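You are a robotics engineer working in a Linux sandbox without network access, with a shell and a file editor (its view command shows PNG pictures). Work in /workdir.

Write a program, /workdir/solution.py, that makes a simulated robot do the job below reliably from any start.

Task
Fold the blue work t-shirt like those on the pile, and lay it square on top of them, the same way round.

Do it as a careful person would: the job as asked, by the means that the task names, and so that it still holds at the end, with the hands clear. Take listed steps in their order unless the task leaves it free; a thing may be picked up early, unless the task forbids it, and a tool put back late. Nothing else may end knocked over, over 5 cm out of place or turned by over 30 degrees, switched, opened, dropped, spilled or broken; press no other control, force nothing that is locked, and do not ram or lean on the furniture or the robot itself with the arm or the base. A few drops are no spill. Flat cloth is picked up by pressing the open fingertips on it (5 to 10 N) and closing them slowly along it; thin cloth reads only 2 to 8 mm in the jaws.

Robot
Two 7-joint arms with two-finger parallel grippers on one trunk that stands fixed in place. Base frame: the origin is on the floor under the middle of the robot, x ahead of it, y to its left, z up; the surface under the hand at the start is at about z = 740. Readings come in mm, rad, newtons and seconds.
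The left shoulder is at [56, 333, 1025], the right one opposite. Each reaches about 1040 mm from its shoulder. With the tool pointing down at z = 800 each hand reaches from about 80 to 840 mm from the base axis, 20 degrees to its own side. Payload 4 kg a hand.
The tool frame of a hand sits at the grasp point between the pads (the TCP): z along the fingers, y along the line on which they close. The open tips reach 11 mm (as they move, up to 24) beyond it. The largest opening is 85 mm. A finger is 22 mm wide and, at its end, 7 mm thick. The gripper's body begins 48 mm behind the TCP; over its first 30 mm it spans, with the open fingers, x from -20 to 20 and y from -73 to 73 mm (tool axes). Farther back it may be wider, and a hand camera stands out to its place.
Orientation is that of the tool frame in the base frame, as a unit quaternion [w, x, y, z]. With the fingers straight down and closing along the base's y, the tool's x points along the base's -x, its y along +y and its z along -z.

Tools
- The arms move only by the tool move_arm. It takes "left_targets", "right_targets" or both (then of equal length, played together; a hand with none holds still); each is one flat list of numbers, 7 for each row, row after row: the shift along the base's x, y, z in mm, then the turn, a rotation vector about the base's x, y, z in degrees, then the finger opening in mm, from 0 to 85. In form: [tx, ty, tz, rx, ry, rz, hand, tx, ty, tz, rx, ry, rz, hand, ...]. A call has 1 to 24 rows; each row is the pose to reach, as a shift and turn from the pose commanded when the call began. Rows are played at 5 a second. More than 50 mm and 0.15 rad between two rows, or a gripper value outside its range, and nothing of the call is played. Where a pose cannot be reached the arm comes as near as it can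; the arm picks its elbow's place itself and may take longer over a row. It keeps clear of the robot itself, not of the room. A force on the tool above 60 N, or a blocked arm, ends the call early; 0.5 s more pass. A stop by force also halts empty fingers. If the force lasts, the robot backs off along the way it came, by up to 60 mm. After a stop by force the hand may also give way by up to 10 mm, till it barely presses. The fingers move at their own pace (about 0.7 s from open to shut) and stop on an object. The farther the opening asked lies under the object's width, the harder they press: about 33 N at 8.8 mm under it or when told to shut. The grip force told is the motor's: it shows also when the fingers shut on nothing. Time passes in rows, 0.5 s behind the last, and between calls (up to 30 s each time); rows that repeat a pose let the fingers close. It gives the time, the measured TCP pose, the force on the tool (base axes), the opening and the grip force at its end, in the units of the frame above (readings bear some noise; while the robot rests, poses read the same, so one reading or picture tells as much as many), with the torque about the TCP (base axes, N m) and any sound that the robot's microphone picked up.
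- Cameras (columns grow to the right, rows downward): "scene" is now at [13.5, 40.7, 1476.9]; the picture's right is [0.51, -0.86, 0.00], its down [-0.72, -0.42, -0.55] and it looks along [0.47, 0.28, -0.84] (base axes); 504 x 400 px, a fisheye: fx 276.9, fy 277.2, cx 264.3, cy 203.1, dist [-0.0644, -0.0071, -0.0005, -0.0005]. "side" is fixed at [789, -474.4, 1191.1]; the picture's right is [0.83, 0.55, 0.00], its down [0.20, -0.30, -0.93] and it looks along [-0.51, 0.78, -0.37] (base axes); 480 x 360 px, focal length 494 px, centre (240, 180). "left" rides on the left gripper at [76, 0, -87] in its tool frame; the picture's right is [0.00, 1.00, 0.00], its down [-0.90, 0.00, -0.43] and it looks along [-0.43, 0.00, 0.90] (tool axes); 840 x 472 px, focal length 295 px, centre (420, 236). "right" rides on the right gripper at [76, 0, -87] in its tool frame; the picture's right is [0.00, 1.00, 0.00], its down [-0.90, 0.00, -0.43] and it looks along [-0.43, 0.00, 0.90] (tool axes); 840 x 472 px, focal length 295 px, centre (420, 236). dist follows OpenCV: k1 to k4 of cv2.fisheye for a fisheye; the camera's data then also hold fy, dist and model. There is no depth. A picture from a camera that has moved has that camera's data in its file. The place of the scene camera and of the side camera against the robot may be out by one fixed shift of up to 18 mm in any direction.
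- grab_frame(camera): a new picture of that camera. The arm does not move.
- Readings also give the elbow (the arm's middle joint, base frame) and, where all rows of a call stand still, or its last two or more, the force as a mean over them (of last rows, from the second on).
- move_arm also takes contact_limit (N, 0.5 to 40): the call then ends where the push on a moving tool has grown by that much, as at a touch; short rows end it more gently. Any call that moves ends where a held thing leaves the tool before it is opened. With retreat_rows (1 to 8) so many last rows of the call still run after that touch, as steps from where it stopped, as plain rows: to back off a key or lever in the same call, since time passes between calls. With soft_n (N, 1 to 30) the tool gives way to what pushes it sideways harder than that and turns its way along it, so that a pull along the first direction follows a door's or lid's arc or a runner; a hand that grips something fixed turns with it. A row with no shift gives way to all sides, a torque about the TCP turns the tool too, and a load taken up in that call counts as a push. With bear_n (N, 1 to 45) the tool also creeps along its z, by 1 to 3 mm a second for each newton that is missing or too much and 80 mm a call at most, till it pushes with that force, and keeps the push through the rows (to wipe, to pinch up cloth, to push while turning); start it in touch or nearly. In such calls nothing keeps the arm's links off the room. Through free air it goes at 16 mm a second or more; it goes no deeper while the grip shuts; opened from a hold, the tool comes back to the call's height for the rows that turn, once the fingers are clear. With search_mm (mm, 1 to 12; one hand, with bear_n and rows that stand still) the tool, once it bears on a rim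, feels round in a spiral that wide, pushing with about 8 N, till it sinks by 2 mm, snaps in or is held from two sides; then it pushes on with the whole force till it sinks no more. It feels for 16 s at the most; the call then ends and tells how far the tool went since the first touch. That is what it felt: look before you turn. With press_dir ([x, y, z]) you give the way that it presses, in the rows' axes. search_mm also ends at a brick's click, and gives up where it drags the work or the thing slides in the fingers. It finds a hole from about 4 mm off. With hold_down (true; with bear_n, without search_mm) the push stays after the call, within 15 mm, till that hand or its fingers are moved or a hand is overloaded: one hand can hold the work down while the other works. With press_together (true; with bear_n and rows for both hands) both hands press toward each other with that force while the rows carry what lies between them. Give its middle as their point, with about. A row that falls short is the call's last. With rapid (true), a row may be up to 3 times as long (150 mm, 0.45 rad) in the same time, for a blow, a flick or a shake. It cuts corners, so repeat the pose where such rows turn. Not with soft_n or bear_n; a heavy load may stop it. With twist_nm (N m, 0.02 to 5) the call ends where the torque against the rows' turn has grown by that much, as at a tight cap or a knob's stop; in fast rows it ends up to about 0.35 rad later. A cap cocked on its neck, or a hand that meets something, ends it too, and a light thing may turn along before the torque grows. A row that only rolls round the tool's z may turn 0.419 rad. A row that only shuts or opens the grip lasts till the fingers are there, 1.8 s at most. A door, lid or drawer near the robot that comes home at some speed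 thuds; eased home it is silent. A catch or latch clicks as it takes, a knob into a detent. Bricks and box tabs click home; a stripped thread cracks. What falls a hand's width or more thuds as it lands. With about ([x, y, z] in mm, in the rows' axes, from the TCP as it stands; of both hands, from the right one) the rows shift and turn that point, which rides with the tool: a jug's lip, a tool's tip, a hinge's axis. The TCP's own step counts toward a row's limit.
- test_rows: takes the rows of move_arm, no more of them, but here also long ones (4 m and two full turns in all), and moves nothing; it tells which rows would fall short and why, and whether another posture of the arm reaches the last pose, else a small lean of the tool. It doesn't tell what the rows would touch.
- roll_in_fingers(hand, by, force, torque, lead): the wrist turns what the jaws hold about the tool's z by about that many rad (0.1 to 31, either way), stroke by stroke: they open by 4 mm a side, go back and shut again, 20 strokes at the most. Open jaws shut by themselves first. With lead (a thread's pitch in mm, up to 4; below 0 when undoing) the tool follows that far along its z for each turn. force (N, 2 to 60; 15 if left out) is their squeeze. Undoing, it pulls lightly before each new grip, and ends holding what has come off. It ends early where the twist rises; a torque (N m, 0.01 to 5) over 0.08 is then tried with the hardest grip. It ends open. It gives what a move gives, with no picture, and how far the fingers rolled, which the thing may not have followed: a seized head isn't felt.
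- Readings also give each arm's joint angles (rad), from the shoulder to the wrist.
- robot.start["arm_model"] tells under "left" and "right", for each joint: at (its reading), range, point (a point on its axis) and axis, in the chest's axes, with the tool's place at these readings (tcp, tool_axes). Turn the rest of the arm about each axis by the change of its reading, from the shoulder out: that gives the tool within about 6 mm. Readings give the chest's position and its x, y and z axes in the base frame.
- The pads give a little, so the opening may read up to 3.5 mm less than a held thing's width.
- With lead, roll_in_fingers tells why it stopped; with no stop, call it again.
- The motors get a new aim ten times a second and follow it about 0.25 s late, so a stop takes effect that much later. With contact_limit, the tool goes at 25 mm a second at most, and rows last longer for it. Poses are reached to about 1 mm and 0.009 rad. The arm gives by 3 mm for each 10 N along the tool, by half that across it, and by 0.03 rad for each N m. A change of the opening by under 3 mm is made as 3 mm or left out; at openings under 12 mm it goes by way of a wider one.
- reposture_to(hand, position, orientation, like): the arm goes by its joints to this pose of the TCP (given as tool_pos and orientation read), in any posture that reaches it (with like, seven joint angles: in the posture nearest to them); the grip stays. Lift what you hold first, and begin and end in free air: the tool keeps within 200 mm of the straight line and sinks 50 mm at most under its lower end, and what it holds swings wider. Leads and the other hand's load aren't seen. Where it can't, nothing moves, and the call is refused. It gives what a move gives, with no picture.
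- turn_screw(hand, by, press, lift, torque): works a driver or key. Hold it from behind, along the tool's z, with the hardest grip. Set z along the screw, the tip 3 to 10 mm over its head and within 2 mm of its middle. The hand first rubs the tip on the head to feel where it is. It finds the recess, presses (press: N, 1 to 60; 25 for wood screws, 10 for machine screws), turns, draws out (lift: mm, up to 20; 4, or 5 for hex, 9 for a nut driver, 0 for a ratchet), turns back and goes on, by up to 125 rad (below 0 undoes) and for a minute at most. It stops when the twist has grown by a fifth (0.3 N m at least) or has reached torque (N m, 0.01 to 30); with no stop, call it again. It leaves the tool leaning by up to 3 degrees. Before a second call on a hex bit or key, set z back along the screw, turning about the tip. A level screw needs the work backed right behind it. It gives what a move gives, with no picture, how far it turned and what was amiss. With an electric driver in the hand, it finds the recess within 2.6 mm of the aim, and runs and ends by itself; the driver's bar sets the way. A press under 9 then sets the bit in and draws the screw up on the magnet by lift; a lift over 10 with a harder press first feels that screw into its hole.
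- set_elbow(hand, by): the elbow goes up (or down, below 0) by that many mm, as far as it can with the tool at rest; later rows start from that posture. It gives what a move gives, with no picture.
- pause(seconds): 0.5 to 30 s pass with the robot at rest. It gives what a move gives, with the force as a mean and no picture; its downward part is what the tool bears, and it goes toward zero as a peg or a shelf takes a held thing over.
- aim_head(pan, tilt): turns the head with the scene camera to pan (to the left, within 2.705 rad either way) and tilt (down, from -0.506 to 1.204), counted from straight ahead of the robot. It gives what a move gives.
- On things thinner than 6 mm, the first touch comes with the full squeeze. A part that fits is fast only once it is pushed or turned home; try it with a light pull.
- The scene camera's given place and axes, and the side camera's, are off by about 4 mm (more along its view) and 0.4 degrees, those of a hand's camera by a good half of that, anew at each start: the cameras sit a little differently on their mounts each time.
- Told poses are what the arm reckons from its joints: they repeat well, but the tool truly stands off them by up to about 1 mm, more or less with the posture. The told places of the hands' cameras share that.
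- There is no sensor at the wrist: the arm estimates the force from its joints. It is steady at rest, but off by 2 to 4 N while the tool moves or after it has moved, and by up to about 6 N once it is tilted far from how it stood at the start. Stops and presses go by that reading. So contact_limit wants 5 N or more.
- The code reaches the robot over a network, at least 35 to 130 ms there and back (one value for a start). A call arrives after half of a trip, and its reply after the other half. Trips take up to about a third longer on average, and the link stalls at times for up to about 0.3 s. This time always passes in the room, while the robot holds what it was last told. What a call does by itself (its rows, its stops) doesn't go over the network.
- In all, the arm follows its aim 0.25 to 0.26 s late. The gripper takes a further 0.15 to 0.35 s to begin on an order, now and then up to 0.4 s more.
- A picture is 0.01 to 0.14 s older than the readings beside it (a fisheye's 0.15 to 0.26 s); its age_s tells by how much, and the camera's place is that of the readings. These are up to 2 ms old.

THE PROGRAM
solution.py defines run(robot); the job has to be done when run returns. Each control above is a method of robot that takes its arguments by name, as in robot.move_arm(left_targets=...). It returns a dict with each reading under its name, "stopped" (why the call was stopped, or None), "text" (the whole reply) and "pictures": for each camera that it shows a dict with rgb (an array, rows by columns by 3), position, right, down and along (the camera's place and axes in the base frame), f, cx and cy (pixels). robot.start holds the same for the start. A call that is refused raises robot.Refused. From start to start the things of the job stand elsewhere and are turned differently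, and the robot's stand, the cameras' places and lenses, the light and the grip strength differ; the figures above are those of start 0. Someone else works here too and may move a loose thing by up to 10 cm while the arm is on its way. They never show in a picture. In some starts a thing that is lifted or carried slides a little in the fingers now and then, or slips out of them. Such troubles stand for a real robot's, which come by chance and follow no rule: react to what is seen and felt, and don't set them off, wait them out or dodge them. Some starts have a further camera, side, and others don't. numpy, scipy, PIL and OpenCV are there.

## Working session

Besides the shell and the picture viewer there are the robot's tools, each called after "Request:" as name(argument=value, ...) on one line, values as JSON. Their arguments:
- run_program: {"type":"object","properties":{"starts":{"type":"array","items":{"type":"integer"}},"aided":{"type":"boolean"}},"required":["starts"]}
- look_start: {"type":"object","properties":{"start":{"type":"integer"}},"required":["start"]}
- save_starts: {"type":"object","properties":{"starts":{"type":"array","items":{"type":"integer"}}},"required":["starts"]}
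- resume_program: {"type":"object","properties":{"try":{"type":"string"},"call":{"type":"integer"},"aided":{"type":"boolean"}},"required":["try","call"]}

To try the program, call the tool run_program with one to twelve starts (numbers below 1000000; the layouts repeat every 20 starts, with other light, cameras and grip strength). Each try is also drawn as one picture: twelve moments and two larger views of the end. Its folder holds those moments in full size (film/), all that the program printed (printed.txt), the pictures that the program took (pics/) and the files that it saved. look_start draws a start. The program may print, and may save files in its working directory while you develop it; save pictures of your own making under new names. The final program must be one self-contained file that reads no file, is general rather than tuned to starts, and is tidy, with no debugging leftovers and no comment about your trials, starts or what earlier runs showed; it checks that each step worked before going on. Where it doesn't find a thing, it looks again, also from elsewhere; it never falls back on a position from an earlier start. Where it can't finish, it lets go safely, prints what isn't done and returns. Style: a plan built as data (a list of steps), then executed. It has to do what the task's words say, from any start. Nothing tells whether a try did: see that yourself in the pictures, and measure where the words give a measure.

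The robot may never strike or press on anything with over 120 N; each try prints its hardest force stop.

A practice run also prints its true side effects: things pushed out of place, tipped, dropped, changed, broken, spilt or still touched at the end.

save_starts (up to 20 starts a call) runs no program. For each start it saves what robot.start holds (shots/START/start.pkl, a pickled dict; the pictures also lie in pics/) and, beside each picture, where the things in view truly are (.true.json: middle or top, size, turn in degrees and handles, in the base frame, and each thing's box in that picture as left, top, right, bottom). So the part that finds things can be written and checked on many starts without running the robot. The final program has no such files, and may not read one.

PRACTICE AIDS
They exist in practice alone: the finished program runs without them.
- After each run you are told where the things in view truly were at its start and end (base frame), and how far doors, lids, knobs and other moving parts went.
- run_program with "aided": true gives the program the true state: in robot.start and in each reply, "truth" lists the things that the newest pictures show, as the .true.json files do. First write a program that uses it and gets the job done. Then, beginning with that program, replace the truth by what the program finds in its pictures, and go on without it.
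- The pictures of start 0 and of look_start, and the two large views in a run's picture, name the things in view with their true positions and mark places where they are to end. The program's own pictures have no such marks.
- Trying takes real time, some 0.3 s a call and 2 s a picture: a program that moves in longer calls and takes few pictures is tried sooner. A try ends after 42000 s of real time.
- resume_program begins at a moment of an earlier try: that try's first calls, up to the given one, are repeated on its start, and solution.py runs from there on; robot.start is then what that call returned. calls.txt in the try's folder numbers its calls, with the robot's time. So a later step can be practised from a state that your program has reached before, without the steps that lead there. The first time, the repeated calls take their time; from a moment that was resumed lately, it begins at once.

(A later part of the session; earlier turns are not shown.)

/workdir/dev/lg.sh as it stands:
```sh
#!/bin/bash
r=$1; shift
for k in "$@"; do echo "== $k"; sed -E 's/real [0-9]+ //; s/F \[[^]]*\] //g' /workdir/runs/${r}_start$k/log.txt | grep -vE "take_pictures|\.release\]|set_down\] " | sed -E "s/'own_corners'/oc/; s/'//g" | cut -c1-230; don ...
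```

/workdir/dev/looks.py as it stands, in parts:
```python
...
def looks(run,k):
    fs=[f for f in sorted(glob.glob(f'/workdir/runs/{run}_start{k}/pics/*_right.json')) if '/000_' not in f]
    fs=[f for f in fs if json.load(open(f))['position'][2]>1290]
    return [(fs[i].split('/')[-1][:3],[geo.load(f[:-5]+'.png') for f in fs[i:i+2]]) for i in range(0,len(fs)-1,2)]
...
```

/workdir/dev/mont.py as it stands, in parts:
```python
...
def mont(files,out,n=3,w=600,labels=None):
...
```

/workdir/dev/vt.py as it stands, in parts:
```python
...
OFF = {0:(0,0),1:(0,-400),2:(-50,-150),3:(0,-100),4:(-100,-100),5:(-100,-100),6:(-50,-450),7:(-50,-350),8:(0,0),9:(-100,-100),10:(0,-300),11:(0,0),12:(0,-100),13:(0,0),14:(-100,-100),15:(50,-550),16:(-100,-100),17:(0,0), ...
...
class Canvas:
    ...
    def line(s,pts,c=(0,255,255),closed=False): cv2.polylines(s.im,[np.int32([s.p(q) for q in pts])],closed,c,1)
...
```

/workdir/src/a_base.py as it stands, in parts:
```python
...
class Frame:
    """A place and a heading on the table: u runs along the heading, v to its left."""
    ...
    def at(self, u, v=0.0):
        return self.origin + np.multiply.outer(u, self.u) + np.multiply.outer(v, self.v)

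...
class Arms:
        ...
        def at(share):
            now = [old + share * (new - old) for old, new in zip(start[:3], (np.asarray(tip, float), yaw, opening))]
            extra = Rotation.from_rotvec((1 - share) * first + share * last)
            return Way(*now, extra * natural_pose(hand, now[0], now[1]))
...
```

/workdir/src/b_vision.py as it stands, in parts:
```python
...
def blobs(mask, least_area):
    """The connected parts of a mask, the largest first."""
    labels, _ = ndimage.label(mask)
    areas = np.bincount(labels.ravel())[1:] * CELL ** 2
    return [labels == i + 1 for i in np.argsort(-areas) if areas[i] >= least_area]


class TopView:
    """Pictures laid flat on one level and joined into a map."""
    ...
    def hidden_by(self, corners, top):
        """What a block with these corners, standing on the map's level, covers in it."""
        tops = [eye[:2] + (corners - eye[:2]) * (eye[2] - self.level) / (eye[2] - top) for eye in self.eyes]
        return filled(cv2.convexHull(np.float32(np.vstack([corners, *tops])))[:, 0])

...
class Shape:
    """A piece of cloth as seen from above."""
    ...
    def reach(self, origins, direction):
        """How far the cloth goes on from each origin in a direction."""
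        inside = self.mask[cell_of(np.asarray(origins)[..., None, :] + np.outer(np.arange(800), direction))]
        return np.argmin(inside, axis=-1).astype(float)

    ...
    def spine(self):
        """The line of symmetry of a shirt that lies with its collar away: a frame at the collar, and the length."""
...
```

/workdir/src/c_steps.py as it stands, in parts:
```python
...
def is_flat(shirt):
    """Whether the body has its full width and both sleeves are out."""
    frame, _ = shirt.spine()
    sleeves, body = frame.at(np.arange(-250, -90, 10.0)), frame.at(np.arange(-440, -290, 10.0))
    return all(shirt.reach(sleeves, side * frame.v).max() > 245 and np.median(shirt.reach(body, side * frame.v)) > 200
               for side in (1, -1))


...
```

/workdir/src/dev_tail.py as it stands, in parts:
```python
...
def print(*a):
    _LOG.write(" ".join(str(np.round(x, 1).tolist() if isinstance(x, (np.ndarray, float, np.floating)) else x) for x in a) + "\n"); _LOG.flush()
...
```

View /workdir/v/m.png

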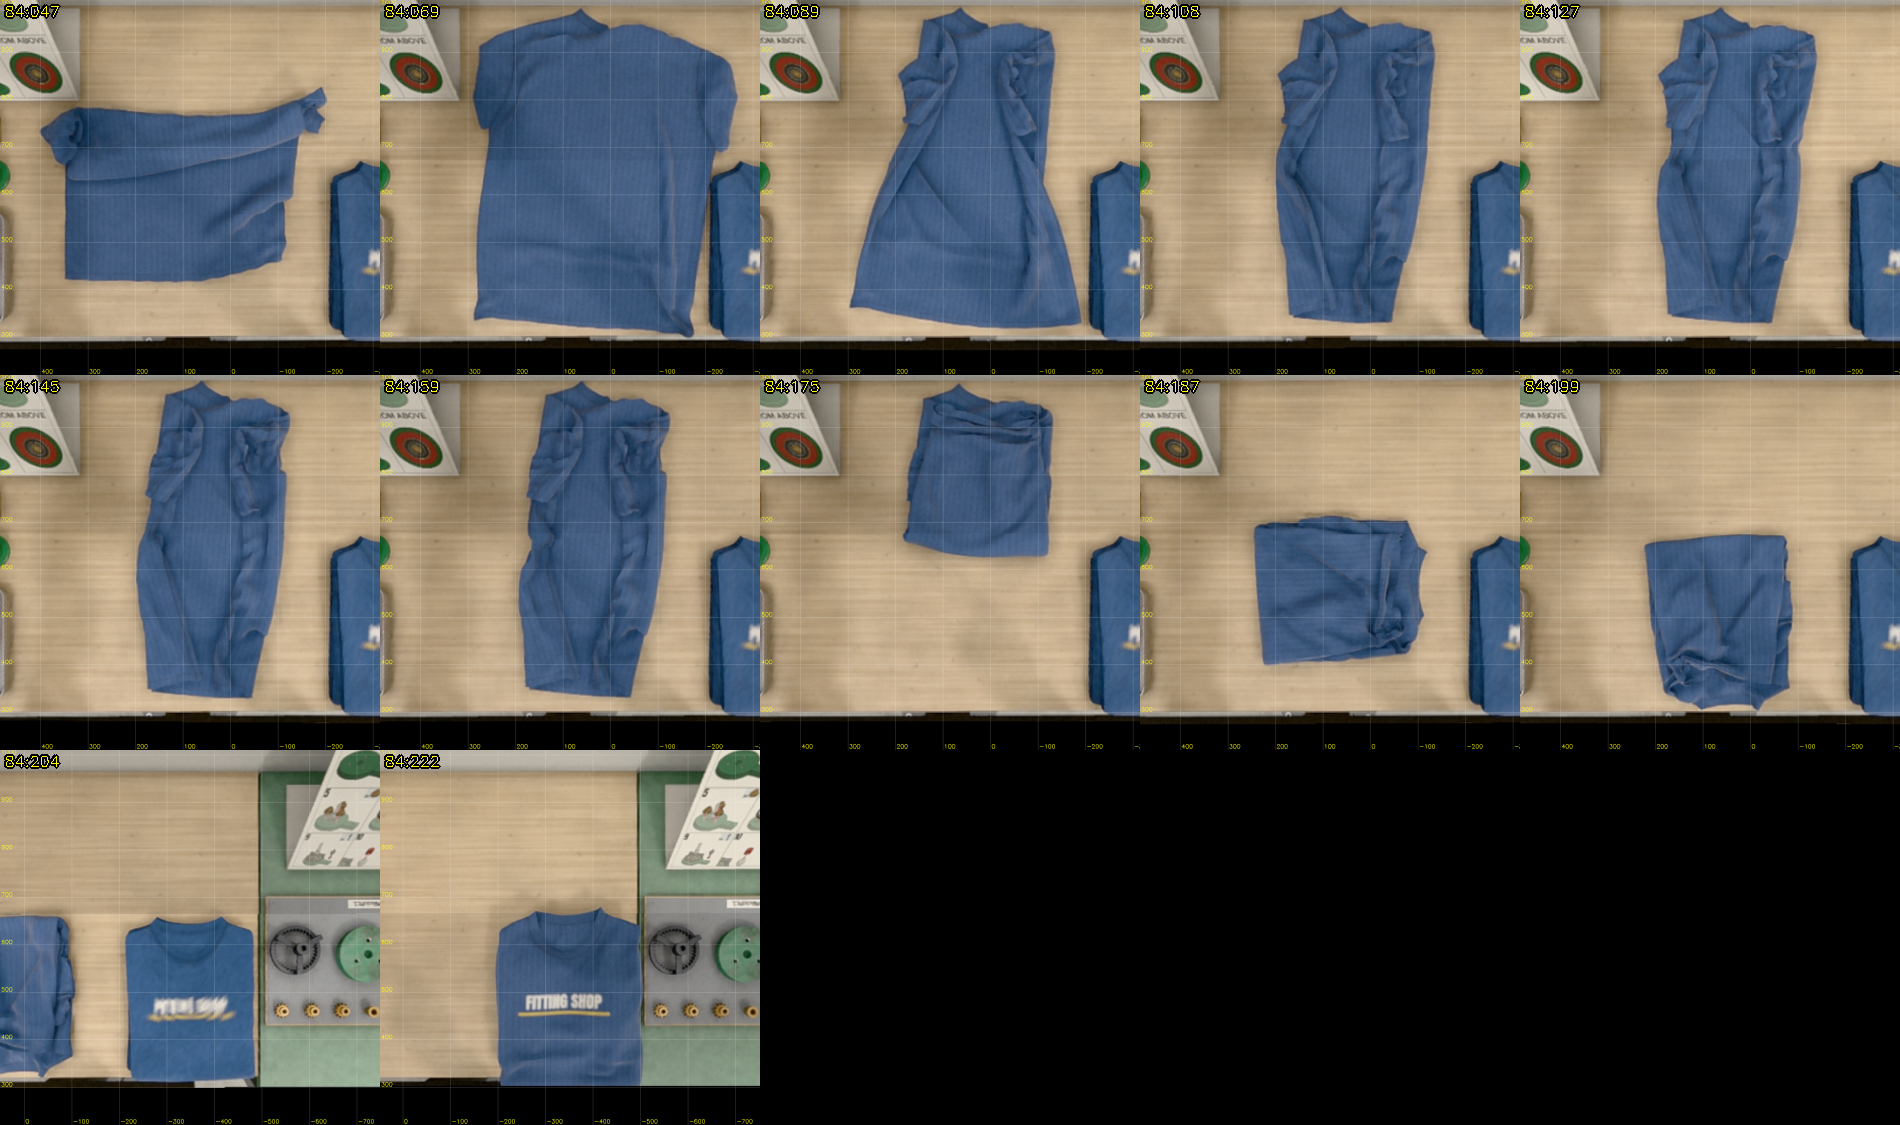

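View /workdir/runs/026_start84/film.png

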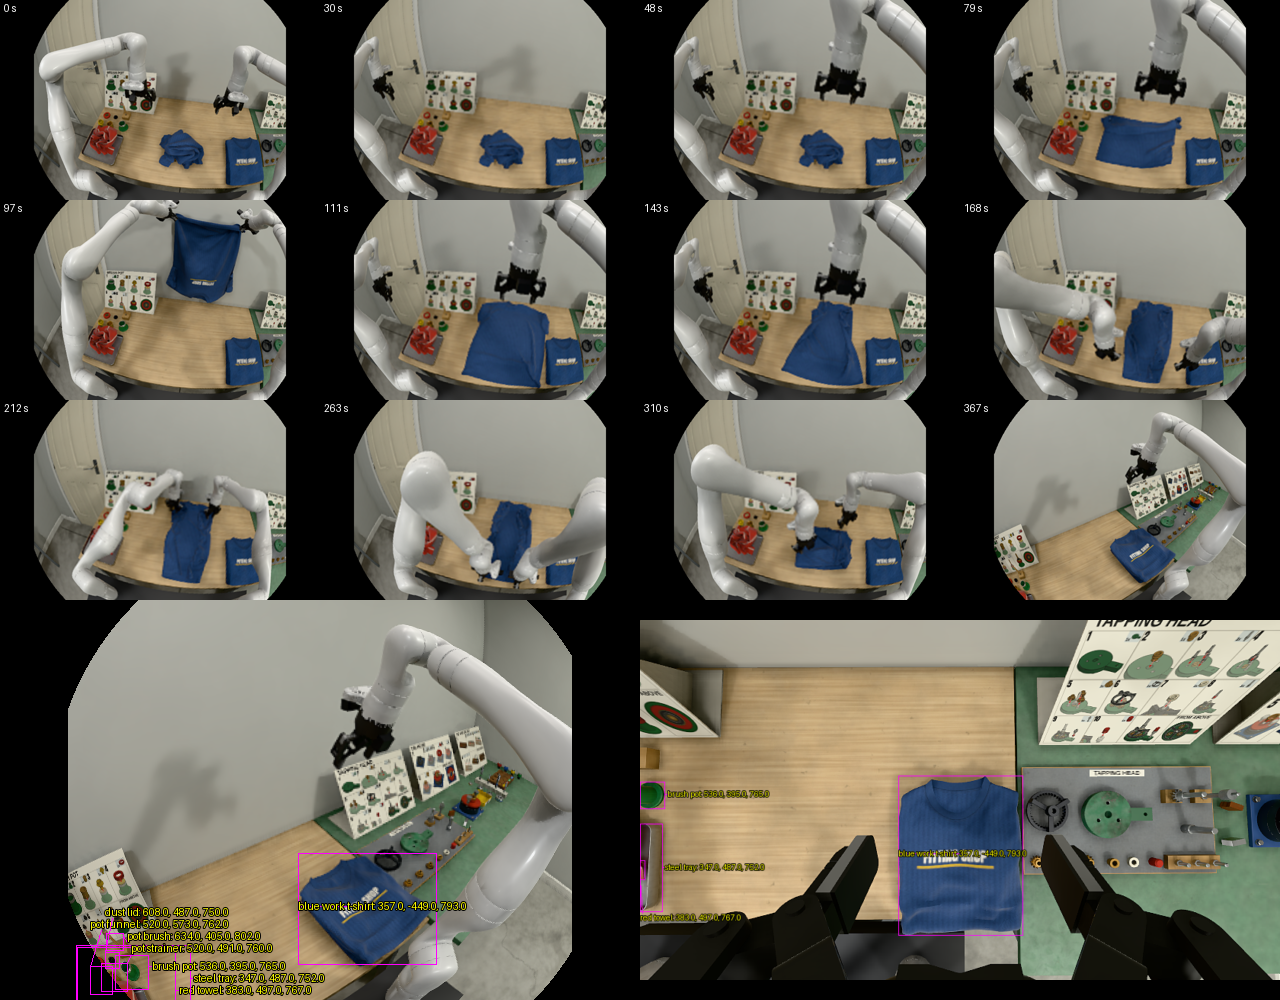

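```bash
cd /workdir && cat dev/checks.py; cat dev/vt.py | head -60; python3 dev/checks.py 026_80 026_81 026_84 026_95 023_60 023_62 023_63 023_64 023_65 023_68 020_60 020_62 020_63 020_64 020_65 020_68 2>&1 | cut -c1-200 | head -120
```

```text
exec(open('/workdir/dev/room.py').read().split("if __name__=='__main__':\n    ims")[0])
for a in sys.argv[1:]:
    r,k=a.split('_'); k=int(k); dx,dy=OFF[k%20]; job,view,top=mapped(r,k); L=looks(r,k); f=landing(job)
    print(a,'landing',np.round(f.origin-[dx,dy]),round(f.angle,1),'pile %.0f x %.0f'%job.pile[1:], 'near/far',round(job.near-dx),round(job.far-dx),'r/l',round(job.right-dy),round(job.left-dy))
    frame,length,width=job.pile
    corners = frame.at(np.array([-1, -1, 1, 1]) * (length / 2 + 12) + 6, np.array([-1, 1, 1, -1]) * (width / 2 + 10))
    for i,(name,P) in enumerate(L[3:9]):
        v=TopView(P,745); b=blobs(v.cloth & ~v.hidden_by(corners,779),15000)
        if not b: continue
        sh=Shape(b[0]); ac=np.subtract(*sh.corners(0)); out=f'   {name} area {sh.area/1000:.0f} across {np.linalg.norm(ac):.0f} {heading(ac)-90:.0f} spread {is_spread(sh)}'
        if i>=2:
            fr,ln=sh.spine(); out+=f' len {ln:.0f} flat {is_flat(sh)} ratio {sh.area/ln:.0f} sides'
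            for lo,hi in ((0.1,0.3),(0.85,0.95),(0.1,0.95)):
                out+=' '+str([int(sh.reach(fr.at(-ln*np.linspace(lo,hi,30)),s*fr.v).max()) for s in (1,-1)])
        print(out)
import sys,glob,json; sys.path.insert(0,'/workdir/dev')
import geo; from mont import mont
import os
src=''.join(open('/workdir/src/'+f).read() for f in ('a_base.py','b_vision.py','c_steps.py') if os.path.exists('/workdir/src/'+f))
exec(compile(src,'src','exec'))
OFF = {0:(0,0),1:(0,-400),2:(-50,-150),3:(0,-100),4:(-100,-100),5:(-100,-100),6:(-50,-450),7:(-50,-350),8:(0,0),9:(-100,-100),10:(0,-300),11:(0,0),12:(0,-100),13:(0,0),14:(-100,-100),15:(50,-550),16:(-100,-100),17:(0,0),18:(-100,-400),19:(-100,-450)}
def pics(run,k): return [geo.load(f) for f in sorted(glob.glob(f'/workdir/runs/{run}_start{k}/pics/*_right.png')) if '/000_' not in f]
class Canvas:
    def __init__(s,rgb,x0,x1,y0,y1,res=1.0,gamma=0.8):
        xs=np.arange(x1,x0,-res);ys=np.arange(y1,y0,-res);X,Y=np.meshgrid(xs,ys,indexing='ij')
        o=cv2.remap(np.float32(rgb),np.float32((Y-GRID[0,0,1])/CELL),np.float32((X-GRID[0,0,0])/CELL),cv2.INTER_LINEAR)
        s.im=np.ascontiguousarray(np.clip(255*(np.maximum(o,0)/255)**gamma,0,255).astype(np.uint8)[:,:,::-1]);s.a=(x1,y1,res)
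    def p(s,q): return (int(round((s.a[1]-q[1])/s.a[2])),int(round((s.a[0]-q[0])/s.a[2])))
    def dot(s,q,c=(0,0,255),r=4): cv2.circle(s.im,s.p(q),r,c,-1)
    def line(s,pts,c=(0,255,255),closed=False): cv2.polylines(s.im,[np.int32([s.p(q) for q in pts])],closed,c,1)
    def mask(s,m,c=(0,255,0)):
        for k in cv2.findContours(np.uint8(m),cv2.RETR_LIST,cv2.CHAIN_APPROX_NONE)[0]: s.line(GRID[k[:,0,1],k[:,0,0]],c,True)
026_80 landing [954.  35.] -2.1 pile 362 x 277 near/far 299 994 r/l -198 477
   028 area 49 across 243 -17 spread False
   048 area 185 across 454 9 spread True
   070 area 310 across 439 -3 spread True len 665 flat True ratio 466 sides [282, 261] [231, 230] [285, 261]
   090 area 221 across 465 -1 spread True len 664 flat False ratio 333 sides [146, 149] [229, 242] [229, 242]
   109 area 174 across 220 -2 spread False len 654 flat False ratio 266 sides [149, 151] [129, 120] [151, 154]
   123 area 172 across 221 -2 spread False len 655 flat False ratio 263 sides [146, 147] [128, 124] [147, 151]
026_81 landing [885.  38.] -1.2 pile 360 x 276 near/far 300 993 r/l -204 451
   029 area 48 across 242 2 spread False
   048 area 181 across 462 7 spread True
   071 area 256 across 455 0 spread True len 593 flat False ratio 432 sides [268, 237] [230, 229] [267, 237]
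   090 area 195 across 464 2 spread True len 598 flat False ratio 325 sides [155, 158] [236, 218] [236, 218]
   102 area 231 across 460 -10 spread True len 690 flat False ratio 334 sides [156, 157] [250, 222] [248, 221]
   121 area 181 across 210 -7 spread False len 679 flat False ratio 266 sides [155, 156] [118, 115] [158, 160]
026_84 landing [956.   7.] -4.9 pile 363 x 280 near/far 301 1000 r/l -196 459
   029 area 48 across 243 7 spread False
   047 area 171 across 449 5 spread True
   069 area 304 across 454 -4 spread True len 664 flat True ratio 458 sides [273, 279] [230, 230] [274, 278]
   089 area 226 across 477 -4 spread True len 665 flat False ratio 340 sides [166, 159] [234, 250] [234, 250]
   108 area 177 across 208 -4 spread False len 657 flat False ratio 270 sides [168, 157] [120, 120] [163, 157]
   127 area 173 across 212 -5 spread False len 656 flat False ratio 264 sides [168, 160] [122, 122] [163, 160]
026_95 landing [790. 119.] 0.0 pile 357 x 287 near/far 295 984 r/l -205 444
   029 area 48 across 242 -14 spread False
   050 area 188 across 454 8 spread True
   072 area 245 across 469 -1 spread True len 529 flat True ratio 463 sides [288, 283] [240, 239] [288, 283]
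   092 area 158 across 422 0 spread True len 537 flat False ratio 294 sides [144, 139] [210, 211] [210, 211]
   103 area 208 across 466 3 spread True len 659 flat False ratio 315 sides [143, 143] [229, 238] [229, 236]
   122 area 175 across 217 2 spread False len 665 flat False ratio 263 sides [144, 143] [129, 122] [146, 147]
023_60 landing [952.  19.] -3.3 pile 360 x 276 near/far 297 992 r/l -201 469
   029 area 48 across 240 -17 spread False
   047 area 175 across 446 7 spread True
   070 area 311 across 454 -4 spread True len 668 flat True ratio 465 sides [278, 283] [235, 233] [278, 283]
   090 area 218 across 463 -2 spread True len 661 flat False ratio 329 sides [137, 149] [234, 234] [234, 234]
   109 area 178 across 251 0 spread False len 657 flat False ratio 271 sides [137, 151] [138, 141] [151, 151]
   123 area 176 across 249 -1 spread False len 655 flat False ratio 268 sides [144, 143] [138, 141] [149, 146]
023_62 landing [959.  32.] -1.9 pile 361 x 274 near/far 304 1001 r/l -203 447
   029 area 48 across 241 8 spread False
   047 area 202 across 443 2 spread True
   070 area 302 across 441 -9 spread True len 657 flat True ratio 459 sides [278, 280] [228, 226] [278, 281]
   090 area 215 across 447 -7 spread True len 658 flat False ratio 326 sides [151, 147] [215, 233] [215, 233]
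   109 area 180 across 229 -7 spread False len 661 flat False ratio 272 sides [151, 148] [126, 127] [156, 156]
   122 area 176 across 232 -9 spread False len 650 flat False ratio 271 sides [152, 142] [126, 129] [151, 151]
023_63 landing [952.  11.] -4.0 pile 358 x 276 near/far 297 992 r/l -201 453
   029 area 47 across 239 -4 spread False
   047 area 178 across 445 8 spread True
   069 area 294 across 446 -6 spread True len 656 flat True ratio 448 sides [270, 271] [228, 211] [270, 270]
   089 area 216 across 428 -8 spread True len 649 flat False ratio 332 sides [145, 162] [216, 214] [215, 214]
   108 area 181 across 214 -9 spread False len 645 flat False ratio 281 sides [144, 157] [138, 144] [164, 163]
   126 area 170 across 228 -8 spread False len 642 flat False ratio 264 sides [148, 155] [131, 148] [148, 156]
023_64 landing [949.  21.] -3.6 pile 362 x 278 near/far 294 989 r/l -195 478
   029 area 48 across 242 6 spread False
   047 area 182 across 450 7 spread True
   070 area 302 across 461 -6 spread True len 654 flat True ratio 462 sides [283, 285] [230, 231] [280, 287]
   091 area 211 across 413 -6 spread True len 628 flat False ratio 336 sides [158, 187] [205, 200] [205, 200]
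   103 area 213 across 407 -5 spread True len 629 flat False ratio 339 sides [153, 193] [204, 199] [204, 199]
   122 area 194 across 250 -4 spread False len 631 flat False ratio 308 sides [173, 186] [142, 148] [173, 184]
023_65 landing [953.   3.] -4.5 pile 357 x 274 near/far 298 987 r/l -204 449
   028 area 46 across 238 3 spread False
   047 area 181 across 447 5 spread True
   070 area 298 across 454 -5 spread True len 659 flat True ratio 453 sides [281, 282] [225, 223] [280, 282]
   090 area 211 across 449 -7 spread True len 659 flat False ratio 321 sides [153, 143] [211, 229] [211, 229]
   109 area 181 across 248 -6 spread False len 656 flat False ratio 276 sides [156, 143] [144, 131] [154, 154]
   122 area 176 across 248 -6 spread False len 646 flat False ratio 272 sides [150, 152] [139, 139] [150, 152]
023_68 landing [953.  27.] -2.6 pile 359 x 276 near/far 298 993 r/l -200 474
   029 area 48 across 243 1 spread False
   047 area 188 across 450 7 spread True
   070 area 310 across 451 -4 spread True len 671 flat True ratio 461 sides [291, 289] [229, 229] [289, 290]
   090 area 222 across 476 -4 spread True len 673 flat False ratio 330 sides [141, 145] [243, 237] [243, 237]
   109 area 175 across 233 -1 spread False len 666 flat False ratio 263 sides [143, 142] [125, 132] [148, 150]
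   126 area 101 across 290 -4 spread False len 382 flat False ratio 265 sides [142, 142] [146, 157] [148, 157]
020_60 landing [951.  21.] -3.2 pile 359 x 276 near/far 296 991 r/l -200 471
   031 area 48 across 240 -17 spread False
   063 area 160 across 437 -0 spread True
   093 area 209 across 446 -29 spread True len 624 flat False ratio 335 sides [140, 138] [209, 211] [277, 261]
   115 area 159 across 267 -19 spread False len 617 flat False ratio 257 sides [137, 135] [139, 163] [147, 161]
   130 area 149 across 259 -20 spread False len 620 flat False ratio 241 sides [133, 133] [148, 141] [147, 141]
020_62 landing [959.  33.] -1.8 pile 361 x 274 near/far 304 1001 r/l -203 449
   031 area 48 across 240 8 spread False
   063 area 138 across 401 6 spread True
   093 area 237 across 402 5 spread True len 634 flat False ratio 373 sides [169, 168] [214, 255] [284, 303]
   115 area 169 across 267 -25 spread False len 626 flat False ratio 270 sides [150, 152] [140, 140] [151, 153]
   129 area 165 across 266 -26 spread False len 620 flat False ratio 265 sides [149, 151] [149, 130] [149, 150]
   144 area 160 across 266 -26 spread False len 612 flat False ratio 261 sides [157, 137] [139, 137] [156, 143]
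020_63 landing [952.  21.] -3.0 pile 359 x 274 near/far 297 992 r/l -203 454
   031 area 47 across 241 -4 spread False
   063 area 160 across 448 0 spread True
   086 area 279 across 426 -2 spread True len 652 flat False ratio 428 sides [220, 223] [210, 204] [267, 269]
   108 area 210 across 226 -29 spread False len 646 flat False ratio 325 sides [208, 209] [159, 138] [208, 209]
020_64 landing [953.  22.] -3.8 pile 361 x 278 near/far 298 991 r/l -193 477
   031 area 48 across 242 6 spread False
   062 area 158 across 432 2 spread True
   092 area 217 across 467 -28 spread True len 655 flat False ratio 331 sides [146, 148] [214, 220] [269, 238]
   114 area 183 across 284 -11 spread False len 655 flat False ratio 279 sides [143, 143] [159, 172] [166, 173]
   135 area 168 across 211 -29 spread False len 649 flat False ratio 259 sides [146, 141] [160, 111] [164, 158]
   150 area 161 across 210 -29 spread False len 646 flat False ratio 249 sides [142, 139] [136, 130] [149, 153]
020_65 landing [954.  -7.] -5.5 pile 356 x 273 near/far 299 988 r/l -203 450
   031 area 46 across 238 3 spread False
   062 area 148 across 434 3 spread True
   093 area 200 across 353 15 spread True len 634 flat False ratio 316 sides [137, 141] [186, 211] [252, 254]
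   115 area 161 across 251 -0 spread False len 632 flat False ratio 254 sides [134, 136] [149, 154] [150, 153]
   129 area 156 across 228 -10 spread False len 631 flat False ratio 248 sides [137, 136] [142, 140] [143, 144]
   149 area 92 across 331 -13 spread False len 321 flat False ratio 287 sides [137, 143] [177, 183] [179, 182]
020_68 landing [953.  23.] -3.1 pile 359 x 275 near/far 298 993 r/l -199 474
   031 area 48 across 243 1 spread False
   063 area 164 across 445 1 spread True
   092 area 231 across 456 6 spread True len 654 flat False ratio 353 sides [151, 148] [222, 235] [283, 307]
   115 area 169 across 265 -19 spread False len 646 flat False ratio 262 sides [139, 139] [155, 144] [154, 152]
   130 area 168 across 264 -20 spread False len 649 flat False ratio 258 sides [133, 138] [156, 143] [155, 153]
   144 area 167 across 225 -14 spread False len 653 flat False ratio 255 sides [133, 137] [144, 139] [150, 152]
```

```bash
cd /workdir && bash dev/lg.sh 026 81 95 | grep -v truth | cut -c1-200
```

```text
== 81
variant 81 {LEAD: 35}
step: find the pile, the shirt and the free table
1 [survey.unwind] t 5.4  | l [389, 606, 1100] lean 0 w 85.1 g 0.0
2 [survey.unwind] t 12.7  | r [378, -299, 1203] lean 10 w 85.1 g 0.0
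7 [survey.feel_height] t 19.7  | r [457, -754, 841] lean 0 w 35.5 g 0.0
8 [feel_height.touch_down] t 23.4 TOUCH | r [458, -754, 778] lean 0 w 35.9 g 0.2
9 [survey.feel_height] t 24.6  | r [458, -754, 777] lean 0 w 35.9 g 0.0
18 [survey.feel_height] t 38.4  | r [424, -78, 769] lean 0 w 36.6 g 0.1
19 [feel_height.touch_down] t 40.5 TOUCH | r [424, -78, 741] lean 0 w 36.6 g 0.1
20 [survey.feel_height] t 41.7  | r [424, -78, 741] lean 0 w 36.6 g 0.9
step: open the shirt by its sleeves
30 [open_by_sleeves.pinch] t 59.9  | l [519, -189, 745] lean 0 w 4.1 g 25.0 | r [530, -393, 745] lean 0 w 3.3 g 34.3
31 [run.open_by_sleeves] t 64.3  | l [319, 67, 1324] lean 23 w 4.1 g 24.9 | r [318, -507, 1287] lean 18 w 3.3 g 33.8
32 [run.open_by_sleeves] t 68.8  | l [689, -66, 762] lean 8 w 4.1 g 24.3 | r [753, -543, 817] lean 6 w 3.3 g 34.2
step: lay it out face down
45 [lay_face_down.pinch] t 96.5  | l [439, -100, 744] lean 0 w 2.2 g 17.0 | r [491, -510, 746] lean 0 w 4.4 g 33.8
46 [lay_face_down.carry] t 103.1  | l [890, -158, 1409] lean 111 w 1.9 g 16.3 | r [880, -561, 1412] lean 78 w 4.1 g 33.9
48 [lay_face_down.carry] t 104.3  | l [890, -158, 1409] lean 111 w 1.9 g 16.8 | r [880, -561, 1412] lean 78 w 4.1 g 33.6
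50 [lay_face_down.carry] t 110.8  | l [355, -147, 828] lean 1 w 1.9 g 17.1 | r [345, -550, 832] lean 0 w 3.7 g 33.8
51 [lay_face_down.carry] t 112.2  | l [280, -145, 749] lean 6 w 1.9 g 17.1 | r [270, -548, 753] lean 0 w 3.7 g 33.9
step: fold in the sleeves
63 [fold_in.pinch] t 134.9  | l [751, -136, 749] lean 23 w 3.7 g 24.2 | r [720, -586, 747] lean 0 w 4.4 g 33.6
64 [fold_in.fold_over] t 137.5  | l [740, -320, 756] lean 47 w 3.7 g 24.8
67 [fold_in.fold_over] t 143.2  | r [724, -452, 756] lean 1 w 4.4 g 34.1
step: bring the hem on to the table
78 [slide_up.slide] t 162.4  | r [878, -399, 735] lean 21 w 85.5 g 1.6
79 [slide_up.slide] t 164.1  | r [877, -398, 818] lean 23 w 85.1 g 0.1
step: fold in the lower sides
89 [fold_in.pinch] t 184.2  | l [379, -127, 744] lean 0 w 4.1 g 24.4 | r [347, -545, 745] lean 0 w 3.7 g 33.5
90 [fold_in.fold_over] t 187.2  | l [369, -321, 756] lean 4 w 3.7 g 24.0
93 [fold_in.fold_over] t 193.9  | r [367, -404, 759] lean 0 w 3.7 g 33.2
step: straighten the sides
105 [fold_in.pinch] t 222.4  | l [686, -243, 750] lean 27 w 8.1 g 4.2 | r [662, -513, 747] lean 0 w 7.8 g 3.8
106 [fold_in.fold_over] t 224.6  | l [682, -274, 753] lean 30 w 5.2 g 32.8
109 [fold_in.fold_over] t 230.1  | r [666, -476, 756] lean 0 w 4.4 g 30.5
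123 [fold_in.pinch] t 260.3  | l [849, -266, 754] lean 59 w 3.7 g 28.0 | r [823, -532, 749] lean 18 w 2.2 g 32.4
124 [fold_in.fold_over] t 262.0  | l [845, -291, 760] lean 73 w 3.7 g 28.0
127 [fold_in.fold_over] t 269.5  | r [825, -497, 753] lean 15 w 2.2 g 32.7
141 [fold_in.pinch] t 300.1  | l [705, -252, 751] lean 31 w 3.7 g 26.9 | r [636, -502, 746] lean 0 w 5.9 g 5.6
142 [fold_in.fold_over] t 301.7  | l [700, -273, 752] lean 33 w 3.7 g 27.2
145 [fold_in.fold_over] t 306.6  | r [638, -475, 756] lean 1 w 5.2 g 3.9
step: fold it in half
158 [fold_in_half.take_edge] t 336.7  | l [349, -248, 746] lean 6 w 6.3 g 15.1 | r [331, -425, 748] lean 9 w 8.1 g 33.4
159 [fold_in_half.carry] t 338.1  | l [249, -237, 748] lean 14 w 5.9 g 13.2 | r [230, -413, 752] lean 19 w 7.8 g 31.8
160 [fold_in_half.fold_over] t 343.8  | l [809, -302, 765] lean 60 w 5.2 g 34.4 | r [790, -478, 769] lean 8 w 7.8 g 32.2
step: turn it round on the table
174 [turn_round.slide] t 372.1  | l [640, -90, 749] lean 4 w 40.7 g 0.0 | r [461, -300, 752] lean 0 w 40.3 g 0.6
175 [turn_round.slide] t 373.1  | l [640, -88, 835] lean 5 w 40.0 g 0.0 | r [459, -299, 840] lean 0 w 40.3 g 0.0
185 [turn_round.slide] t 392.6  | l [599, -110, 752] lean 0 w 40.3 g 0.8 | r [391, -290, 748] lean 0 w 40.3 g 0.7
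186 [turn_round.slide] t 393.6  | l [599, -107, 839] lean 2 w 40.0 g 0.1 | r [390, -289, 836] lean 0 w 40.0 g 0.0
step: bring the pile within reach
195 [bring_pile_near.push_pile] t 411.8  | r [482, -909, 795] lean 2 w 83.2 g 0.2
196 [push_pile.touch_down] t 414.7  | r [482, -909, 737] lean 2 w 83.2 g 0.0
197 [bring_pile_near.push_pile] t 419.3  | r [479, -699, 737] lean 16 w 83.2 g 0.0
198 [bring_pile_near.push_pile] t 420.9  | r [480, -709, 847] lean 0 w 83.2 g 0.2
step: lay the shirt on the pile
213 [lay_on_pile.take_edge] t 444.0  | l [644, -90, 753] lean 18 w 8.9 g 33.9 | r [640, -288, 749] lean 11 w 6.7 g 29.3
214 [lay_on_pile.carry] t 450.2  | l [656, -434, 1141] lean 70 w 8.1 g 30.5 | r [669, -642, 1125] lean 21 w 5.5 g 25.5
216 [lay_on_pile.carry] t 451.1  | l [656, -433, 1141] lean 70 w 8.1 g 30.6 | r [669, -642, 1125] lean 21 w 5.5 g 26.0
217 [lay_on_pile.carry] t 454.9  | l [303, -460, 799] lean 24 w 8.5 g 32.5 | r [327, -666, 790] lean 1 w 5.5 g 26.3
step: check how it lies
step: put the pile back in its place
225 [put_pile_back.push_pile] t 473.7  | r [449, -379, 811] lean 15 w 83.6 g 0.1
226 [push_pile.touch_down] t 477.4  | r [449, -379, 733] lean 15 w 83.6 g 0.5
227 [put_pile_back.push_pile] t 482.1  | r [471, -608, 733] lean 15 w 83.6 g 0.6
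228 [put_pile_back.push_pile] t 483.4  | r [470, -598, 842] lean 0 w 83.6 g 0.1
done
== 95
variant 95 {}
step: find the pile, the shirt and the free table
1 [survey.unwind] t 5.5  | l [389, 607, 1100] lean 0 w 85.2 g 0.0
2 [survey.unwind] t 13.1  | r [377, -317, 1203] lean 10 w 85.2 g 0.0
7 [survey.feel_height] t 21.0  | r [506, -915, 841] lean 9 w 36.4 g 0.1
8 [feel_height.touch_down] t 24.4 TOUCH | r [506, -916, 784] lean 9 w 36.4 g 0.0
9 [survey.feel_height] t 25.6  | r [506, -916, 783] lean 9 w 36.4 g 0.0
18 [survey.feel_height] t 40.5  | r [488, -250, 771] lean 0 w 35.6 g 0.0
19 [feel_height.touch_down] t 42.7 TOUCH | r [488, -250, 741] lean 0 w 36.0 g 0.1
20 [survey.feel_height] t 43.9  | r [488, -250, 741] lean 0 w 36.0 g 0.4
step: open the shirt by its sleeves
31 [open_by_sleeves.pinch] t 70.2  | l [554, -401, 749] lean 33 w 7.5 g 3.3 | r [506, -602, 745] lean 0 w 3.6 g 26.5
32 [run.open_by_sleeves] t 74.6  | l [362, -90, 1321] lean 27 w 4.4 g 25.3 | r [363, -662, 1286] lean 19 w 3.2 g 26.4
33 [run.open_by_sleeves] t 79.6  | l [732, -221, 759] lean 31 w 4.4 g 24.6 | r [797, -697, 815] lean 23 w 3.2 g 27.0
step: lay it out face down
46 [lay_face_down.pinch] t 110.4  | l [458, -263, 744] lean 1 w 7.5 g 2.9 | r [515, -666, 745] lean 0 w 7.2 g 3.2
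47 [lay_face_down.carry] t 116.3  | l [840, -229, 1411] lean 111 w 2.3 g 22.0 | r [839, -631, 1412] lean 75 w 4.0 g 26.9
49 [lay_face_down.carry] t 117.2  | l [840, -229, 1411] lean 111 w 2.3 g 21.7 | r [839, -631, 1412] lean 75 w 4.0 g 26.4
50 [lay_face_down.carry] t 123.1  | l [279, -229, 804] lean 9 w 2.3 g 22.3 | r [279, -631, 806] lean 0 w 3.6 g 27.2
51 [lay_face_down.carry] t 124.8  | l [230, -229, 753] lean 18 w 2.3 g 22.2 | r [229, -633, 753] lean 0 w 3.6 g 26.7
step: fold in the sleeves
63 [fold_in.pinch] t 153.4  | l [738, -194, 749] lean 27 w 7.5 g 4.5 | r [713, -712, 748] lean 14 w 7.2 g 4.6
64 [fold_in.fold_over] t 156.7  | l [738, -412, 765] lean 74 w 3.6 g 27.1
67 [fold_in.fold_over] t 164.7  | r [715, -500, 757] lean 0 w 3.6 g 27.2
step: bring the hem on to the table
78 [slide_up.slide] t 183.7  | r [923, -473, 740] lean 31 w 85.5 g 0.0
79 [slide_up.slide] t 185.5  | r [922, -472, 822] lean 33 w 85.2 g 0.0
step: fold in the lower sides
89 [fold_in.pinch] t 210.2  | l [391, -278, 744] lean 0 w 4.4 g 22.3 | r [392, -680, 745] lean 1 w 6.4 g 4.7
90 [fold_in.fold_over] t 212.2  | l [400, -417, 757] lean 22 w 4.4 g 22.2
93 [fold_in.fold_over] t 218.6  | r [397, -530, 758] lean 0 w 4.0 g 26.1
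step: straighten the sides
step: fold it in half
106 [fold_in_half.take_edge] t 249.9  | l [377, -390, 749] lean 14 w 6.4 g 12.7 | r [377, -575, 747] lean 5 w 4.4 g 26.8
107 [fold_in_half.carry] t 252.4  | l [229, -392, 746] lean 17 w 5.2 g 27.2 | r [234, -578, 753] lean 0 w 4.0 g 26.6
108 [fold_in_half.fold_over] t 258.2  | l [766, -380, 769] lean 75 w 4.4 g 26.9 | r [771, -564, 769] lean 9 w 4.0 g 26.8
step: turn it round on the table
122 [turn_round.slide] t 287.7  | l [685, -248, 754] lean 28 w 40.4 g 0.3 | r [504, -458, 751] lean 0 w 40.8 g 0.6
123 [turn_round.slide] t 289.7  | l [685, -246, 837] lean 28 w 39.3 g 0.0 | r [505, -456, 838] lean 0 w 40.4 g 0.1
133 [turn_round.slide] t 312.0  | l [645, -184, 752] lean 14 w 39.3 g 0.5 | r [434, -363, 750] lean 0 w 40.0 g 0.2
134 [turn_round.slide] t 313.2  | l [644, -182, 838] lean 16 w 39.3 g 0.0 | r [435, -361, 838] lean 0 w 39.6 g 0.0
step: bring the pile within reach
143 [bring_pile_near.push_pile] t 330.5  | r [524, -1099, 801] lean 45 w 83.6 g 0.0
144 [push_pile.touch_down] t 333.6 TOUCH | r [525, -1099, 752] lean 45 w 83.6 g 0.2
trouble: the fingers did not get down beside the pile
145 [run.let_go] t 335.2  | l [388, 609, 1096] lean 1 w 39.3 g 0.0 | r [529, -1097, 760] lean 45 w 40.8 g 2.0
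146 [run.let_go] t 336.7  | l [388, 608, 1096] lean 1 w 39.3 g 0.1 | r [525, -1098, 860] lean 38 w 40.0 g 0.1
step: bring the pile within reach
155 [bring_pile_near.push_pile] t 353.2  | r [525, -1099, 805] lean 45 w 85.2 g 0.1
156 [push_pile.touch_down] t 356.5 TOUCH | r [526, -1099, 751] lean 45 w 85.2 g 0.0
trouble: the fingers did not get down beside the pile
157 [run.let_go] t 357.9  | l [388, 609, 1096] lean 1 w 39.3 g 0.0 | r [532, -1097, 760] lean 45 w 40.4 g 1.7
158 [run.let_go] t 359.4  | l [388, 608, 1096] lean 1 w 39.3 g 0.0 | r [527, -1098, 861] lean 38 w 39.6 g 0.1
step: bring the pile within reach
167 [bring_pile_near.push_pile] t 376.0  | r [525, -1101, 804] lean 45 w 85.2 g 0.1
168 [push_pile.touch_down] t 379.2 TOUCH | r [526, -1100, 752] lean 45 w 85.2 g 0.1
trouble: the fingers did not get down beside the pile
169 [run.let_go] t 381.0  | l [388, 609, 1096] lean 1 w 39.3 g 0.1 | r [528, -1100, 760] lean 45 w 38.7 g 0.9
170 [run.let_go] t 383.7  | l [388, 608, 1096] lean 1 w 39.3 g 0.0 | r [526, -1100, 860] lean 38 w 41.2 g 0.0
not done: bring the pile within reach; lay the shirt on the pile; check how it lies; put the pile back in its place
```

```bash
cd /workdir && PAD=1 python3 dev/looks.py 026 6 320 81 95:4:15; ls -la v/m.png
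```

```text
-rw-r--r-- 1 agent agent 3759411 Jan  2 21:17 v/m.png
```

View /workdir/v/m.png

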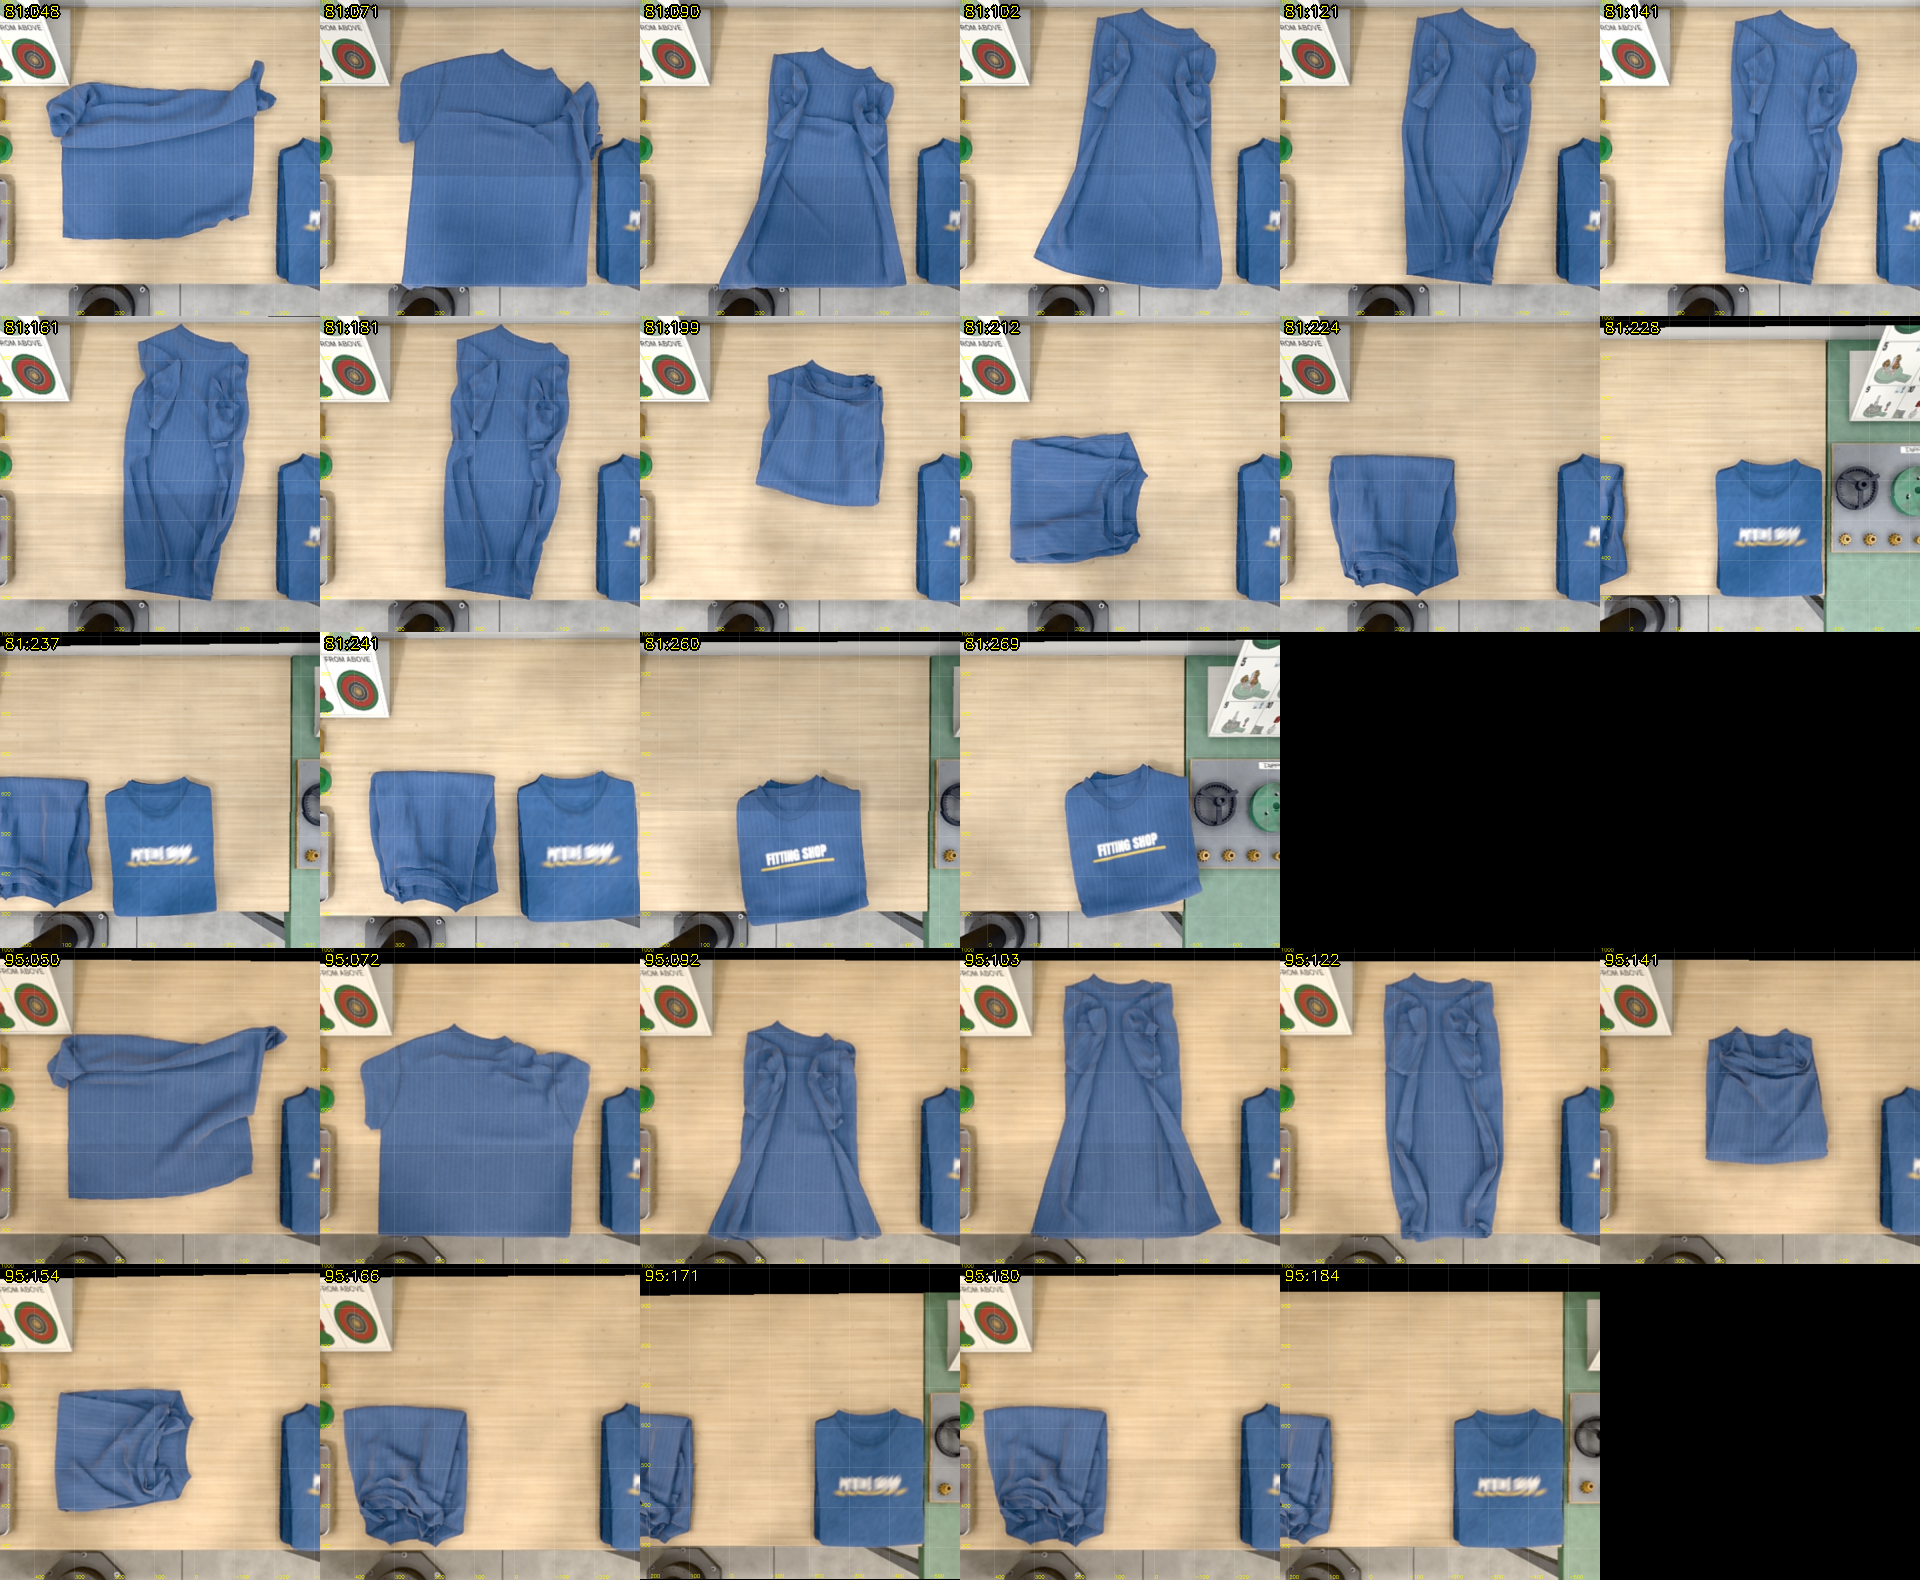

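```bash
cd /workdir && cat > dev/lays.py <<'X'
# usage: lays.py RUN_k[:index]... : the look after the lay, with sleeve measures
exec(open('/workdir/dev/looks.py').read().split("if __name__")[0])
ims=[];lab=[]
for a in sys.argv[1:]:
    a=a.split(':'); r,k=a[0].split('_'); k=int(k); dx,dy=OFF[k%20]; name,P=looks(r,k)[int(a[1]) if len(a)>1 else 5]
    v=TopView(P,745); pile=Frame((481+dx,-352+dy),1); corners=pile.at(np.array([-1,-1,1,1])*192+6,np.array([-1,1,1,-1])*148)
    sh=Shape(blobs(v.cloth&~v.hidden_by(corners,779),15000)[0]); f,ln=sh.spine(); u=np.arange(-300,-30,15.)
    print(a[0],'len',round(ln),'flat',is_flat(sh))
    for s in (1,-1): print('   ',' '.join('%3.0f'%x for x in sh.reach(f.at(u),s*f.v)),' body',np.median(sh.reach(f.at(np.arange(-440,-290,10.)),s*f.v)))
    c=Canvas(v.rgb,270+dx,1010+dx,-290+dy,420+dy,1.0,0.7); c.line([f.at(0),f.at(-ln)]); ims.append(c.im); lab.append(a[0]+':'+name)
mont(ims,'/workdir/v/m.png',5,390,lab)
X
python3 dev/lays.py 023_60 023_62 023_63 023_64 023_65 023_68 026_80 026_84 026_81 026_95
```

```text
023_60 len 668 flat True
    234 233 234 279 276 273 272 277 278 277 276 277 276 277 268 241 213 173  body 236.0
    226 229 250 263 268 273 280 279 280 279 282 281 282 279 266 243 206 165  body 232.0
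023_62 len 657 flat True
    233 234 278 276 275 275 275 276 278 279 277 275 274 272 253 231 201 164  body 234.0
    242 272 275 277 278 280 282 279 279 279 276 274 269 261 233 196 164 129  body 232.0
023_63 len 656 flat True
    224 225 224 225 247 252 257 264 269 270 271 268 267 266 265 247 226 201  body 226.0
    224 223 224 238 258 259 260 263 263 266 267 270 269 264 257 240 207 181  body 230.0
023_64 len 653 flat True
    230 229 228 227 229 258 267 275 280 283 286 282 277 276 271 263 236 201  body 232.0
    227 226 224 241 276 281 284 282 281 278 277 275 272 271 265 248 229 181  body 233.0
023_65 len 659 flat True
    231 232 232 236 268 265 266 270 274 277 279 280 274 265 253 234 202 153  body 230.0
    210 209 209 264 269 273 275 278 280 283 281 280 278 277 263 233 206 168  body 220.0
023_68 len 671 flat True
    237 239 240 264 267 270 274 279 283 286 287 291 290 287 273 238 209 170  body 237.0
    227 226 237 270 272 275 277 280 285 289 288 287 287 282 262 227 177 118  body 236.0
026_80 len 662 flat True
    239 239 240 277 289 290 285 285 284 285 285 284 283 283 280 273 241 208  body 239.0
    239 244 244 247 248 250 253 254 256 255 256 256 257 254 250 245 228 186  body 242.0
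026_84 len 663 flat True
    231 233 234 258 263 269 275 274 272 271 271 270 270 271 259 244 216 179  body 235.0
    226 225 243 268 268 269 269 272 272 275 277 272 268 265 259 247 212 166  body 236.0
026_81 len 593 flat False
    222 223 221 222 261 262 263 266 267 266 267 266 265 266 263 254 223 184  body 223.0
    224 223 220 229 227 226 225 226 239 232 231 230 231 226 157 138 123  72  body 227.0
026_95 len 529 flat True
    237 235 237 267 275 275 276 276 276 278 282 284 288 286 270 239 211 175  body 239.0
    244 244 246 254 258 262 267 271 275 279 283 281 281 283 269 238 144  94  body 241.0
```

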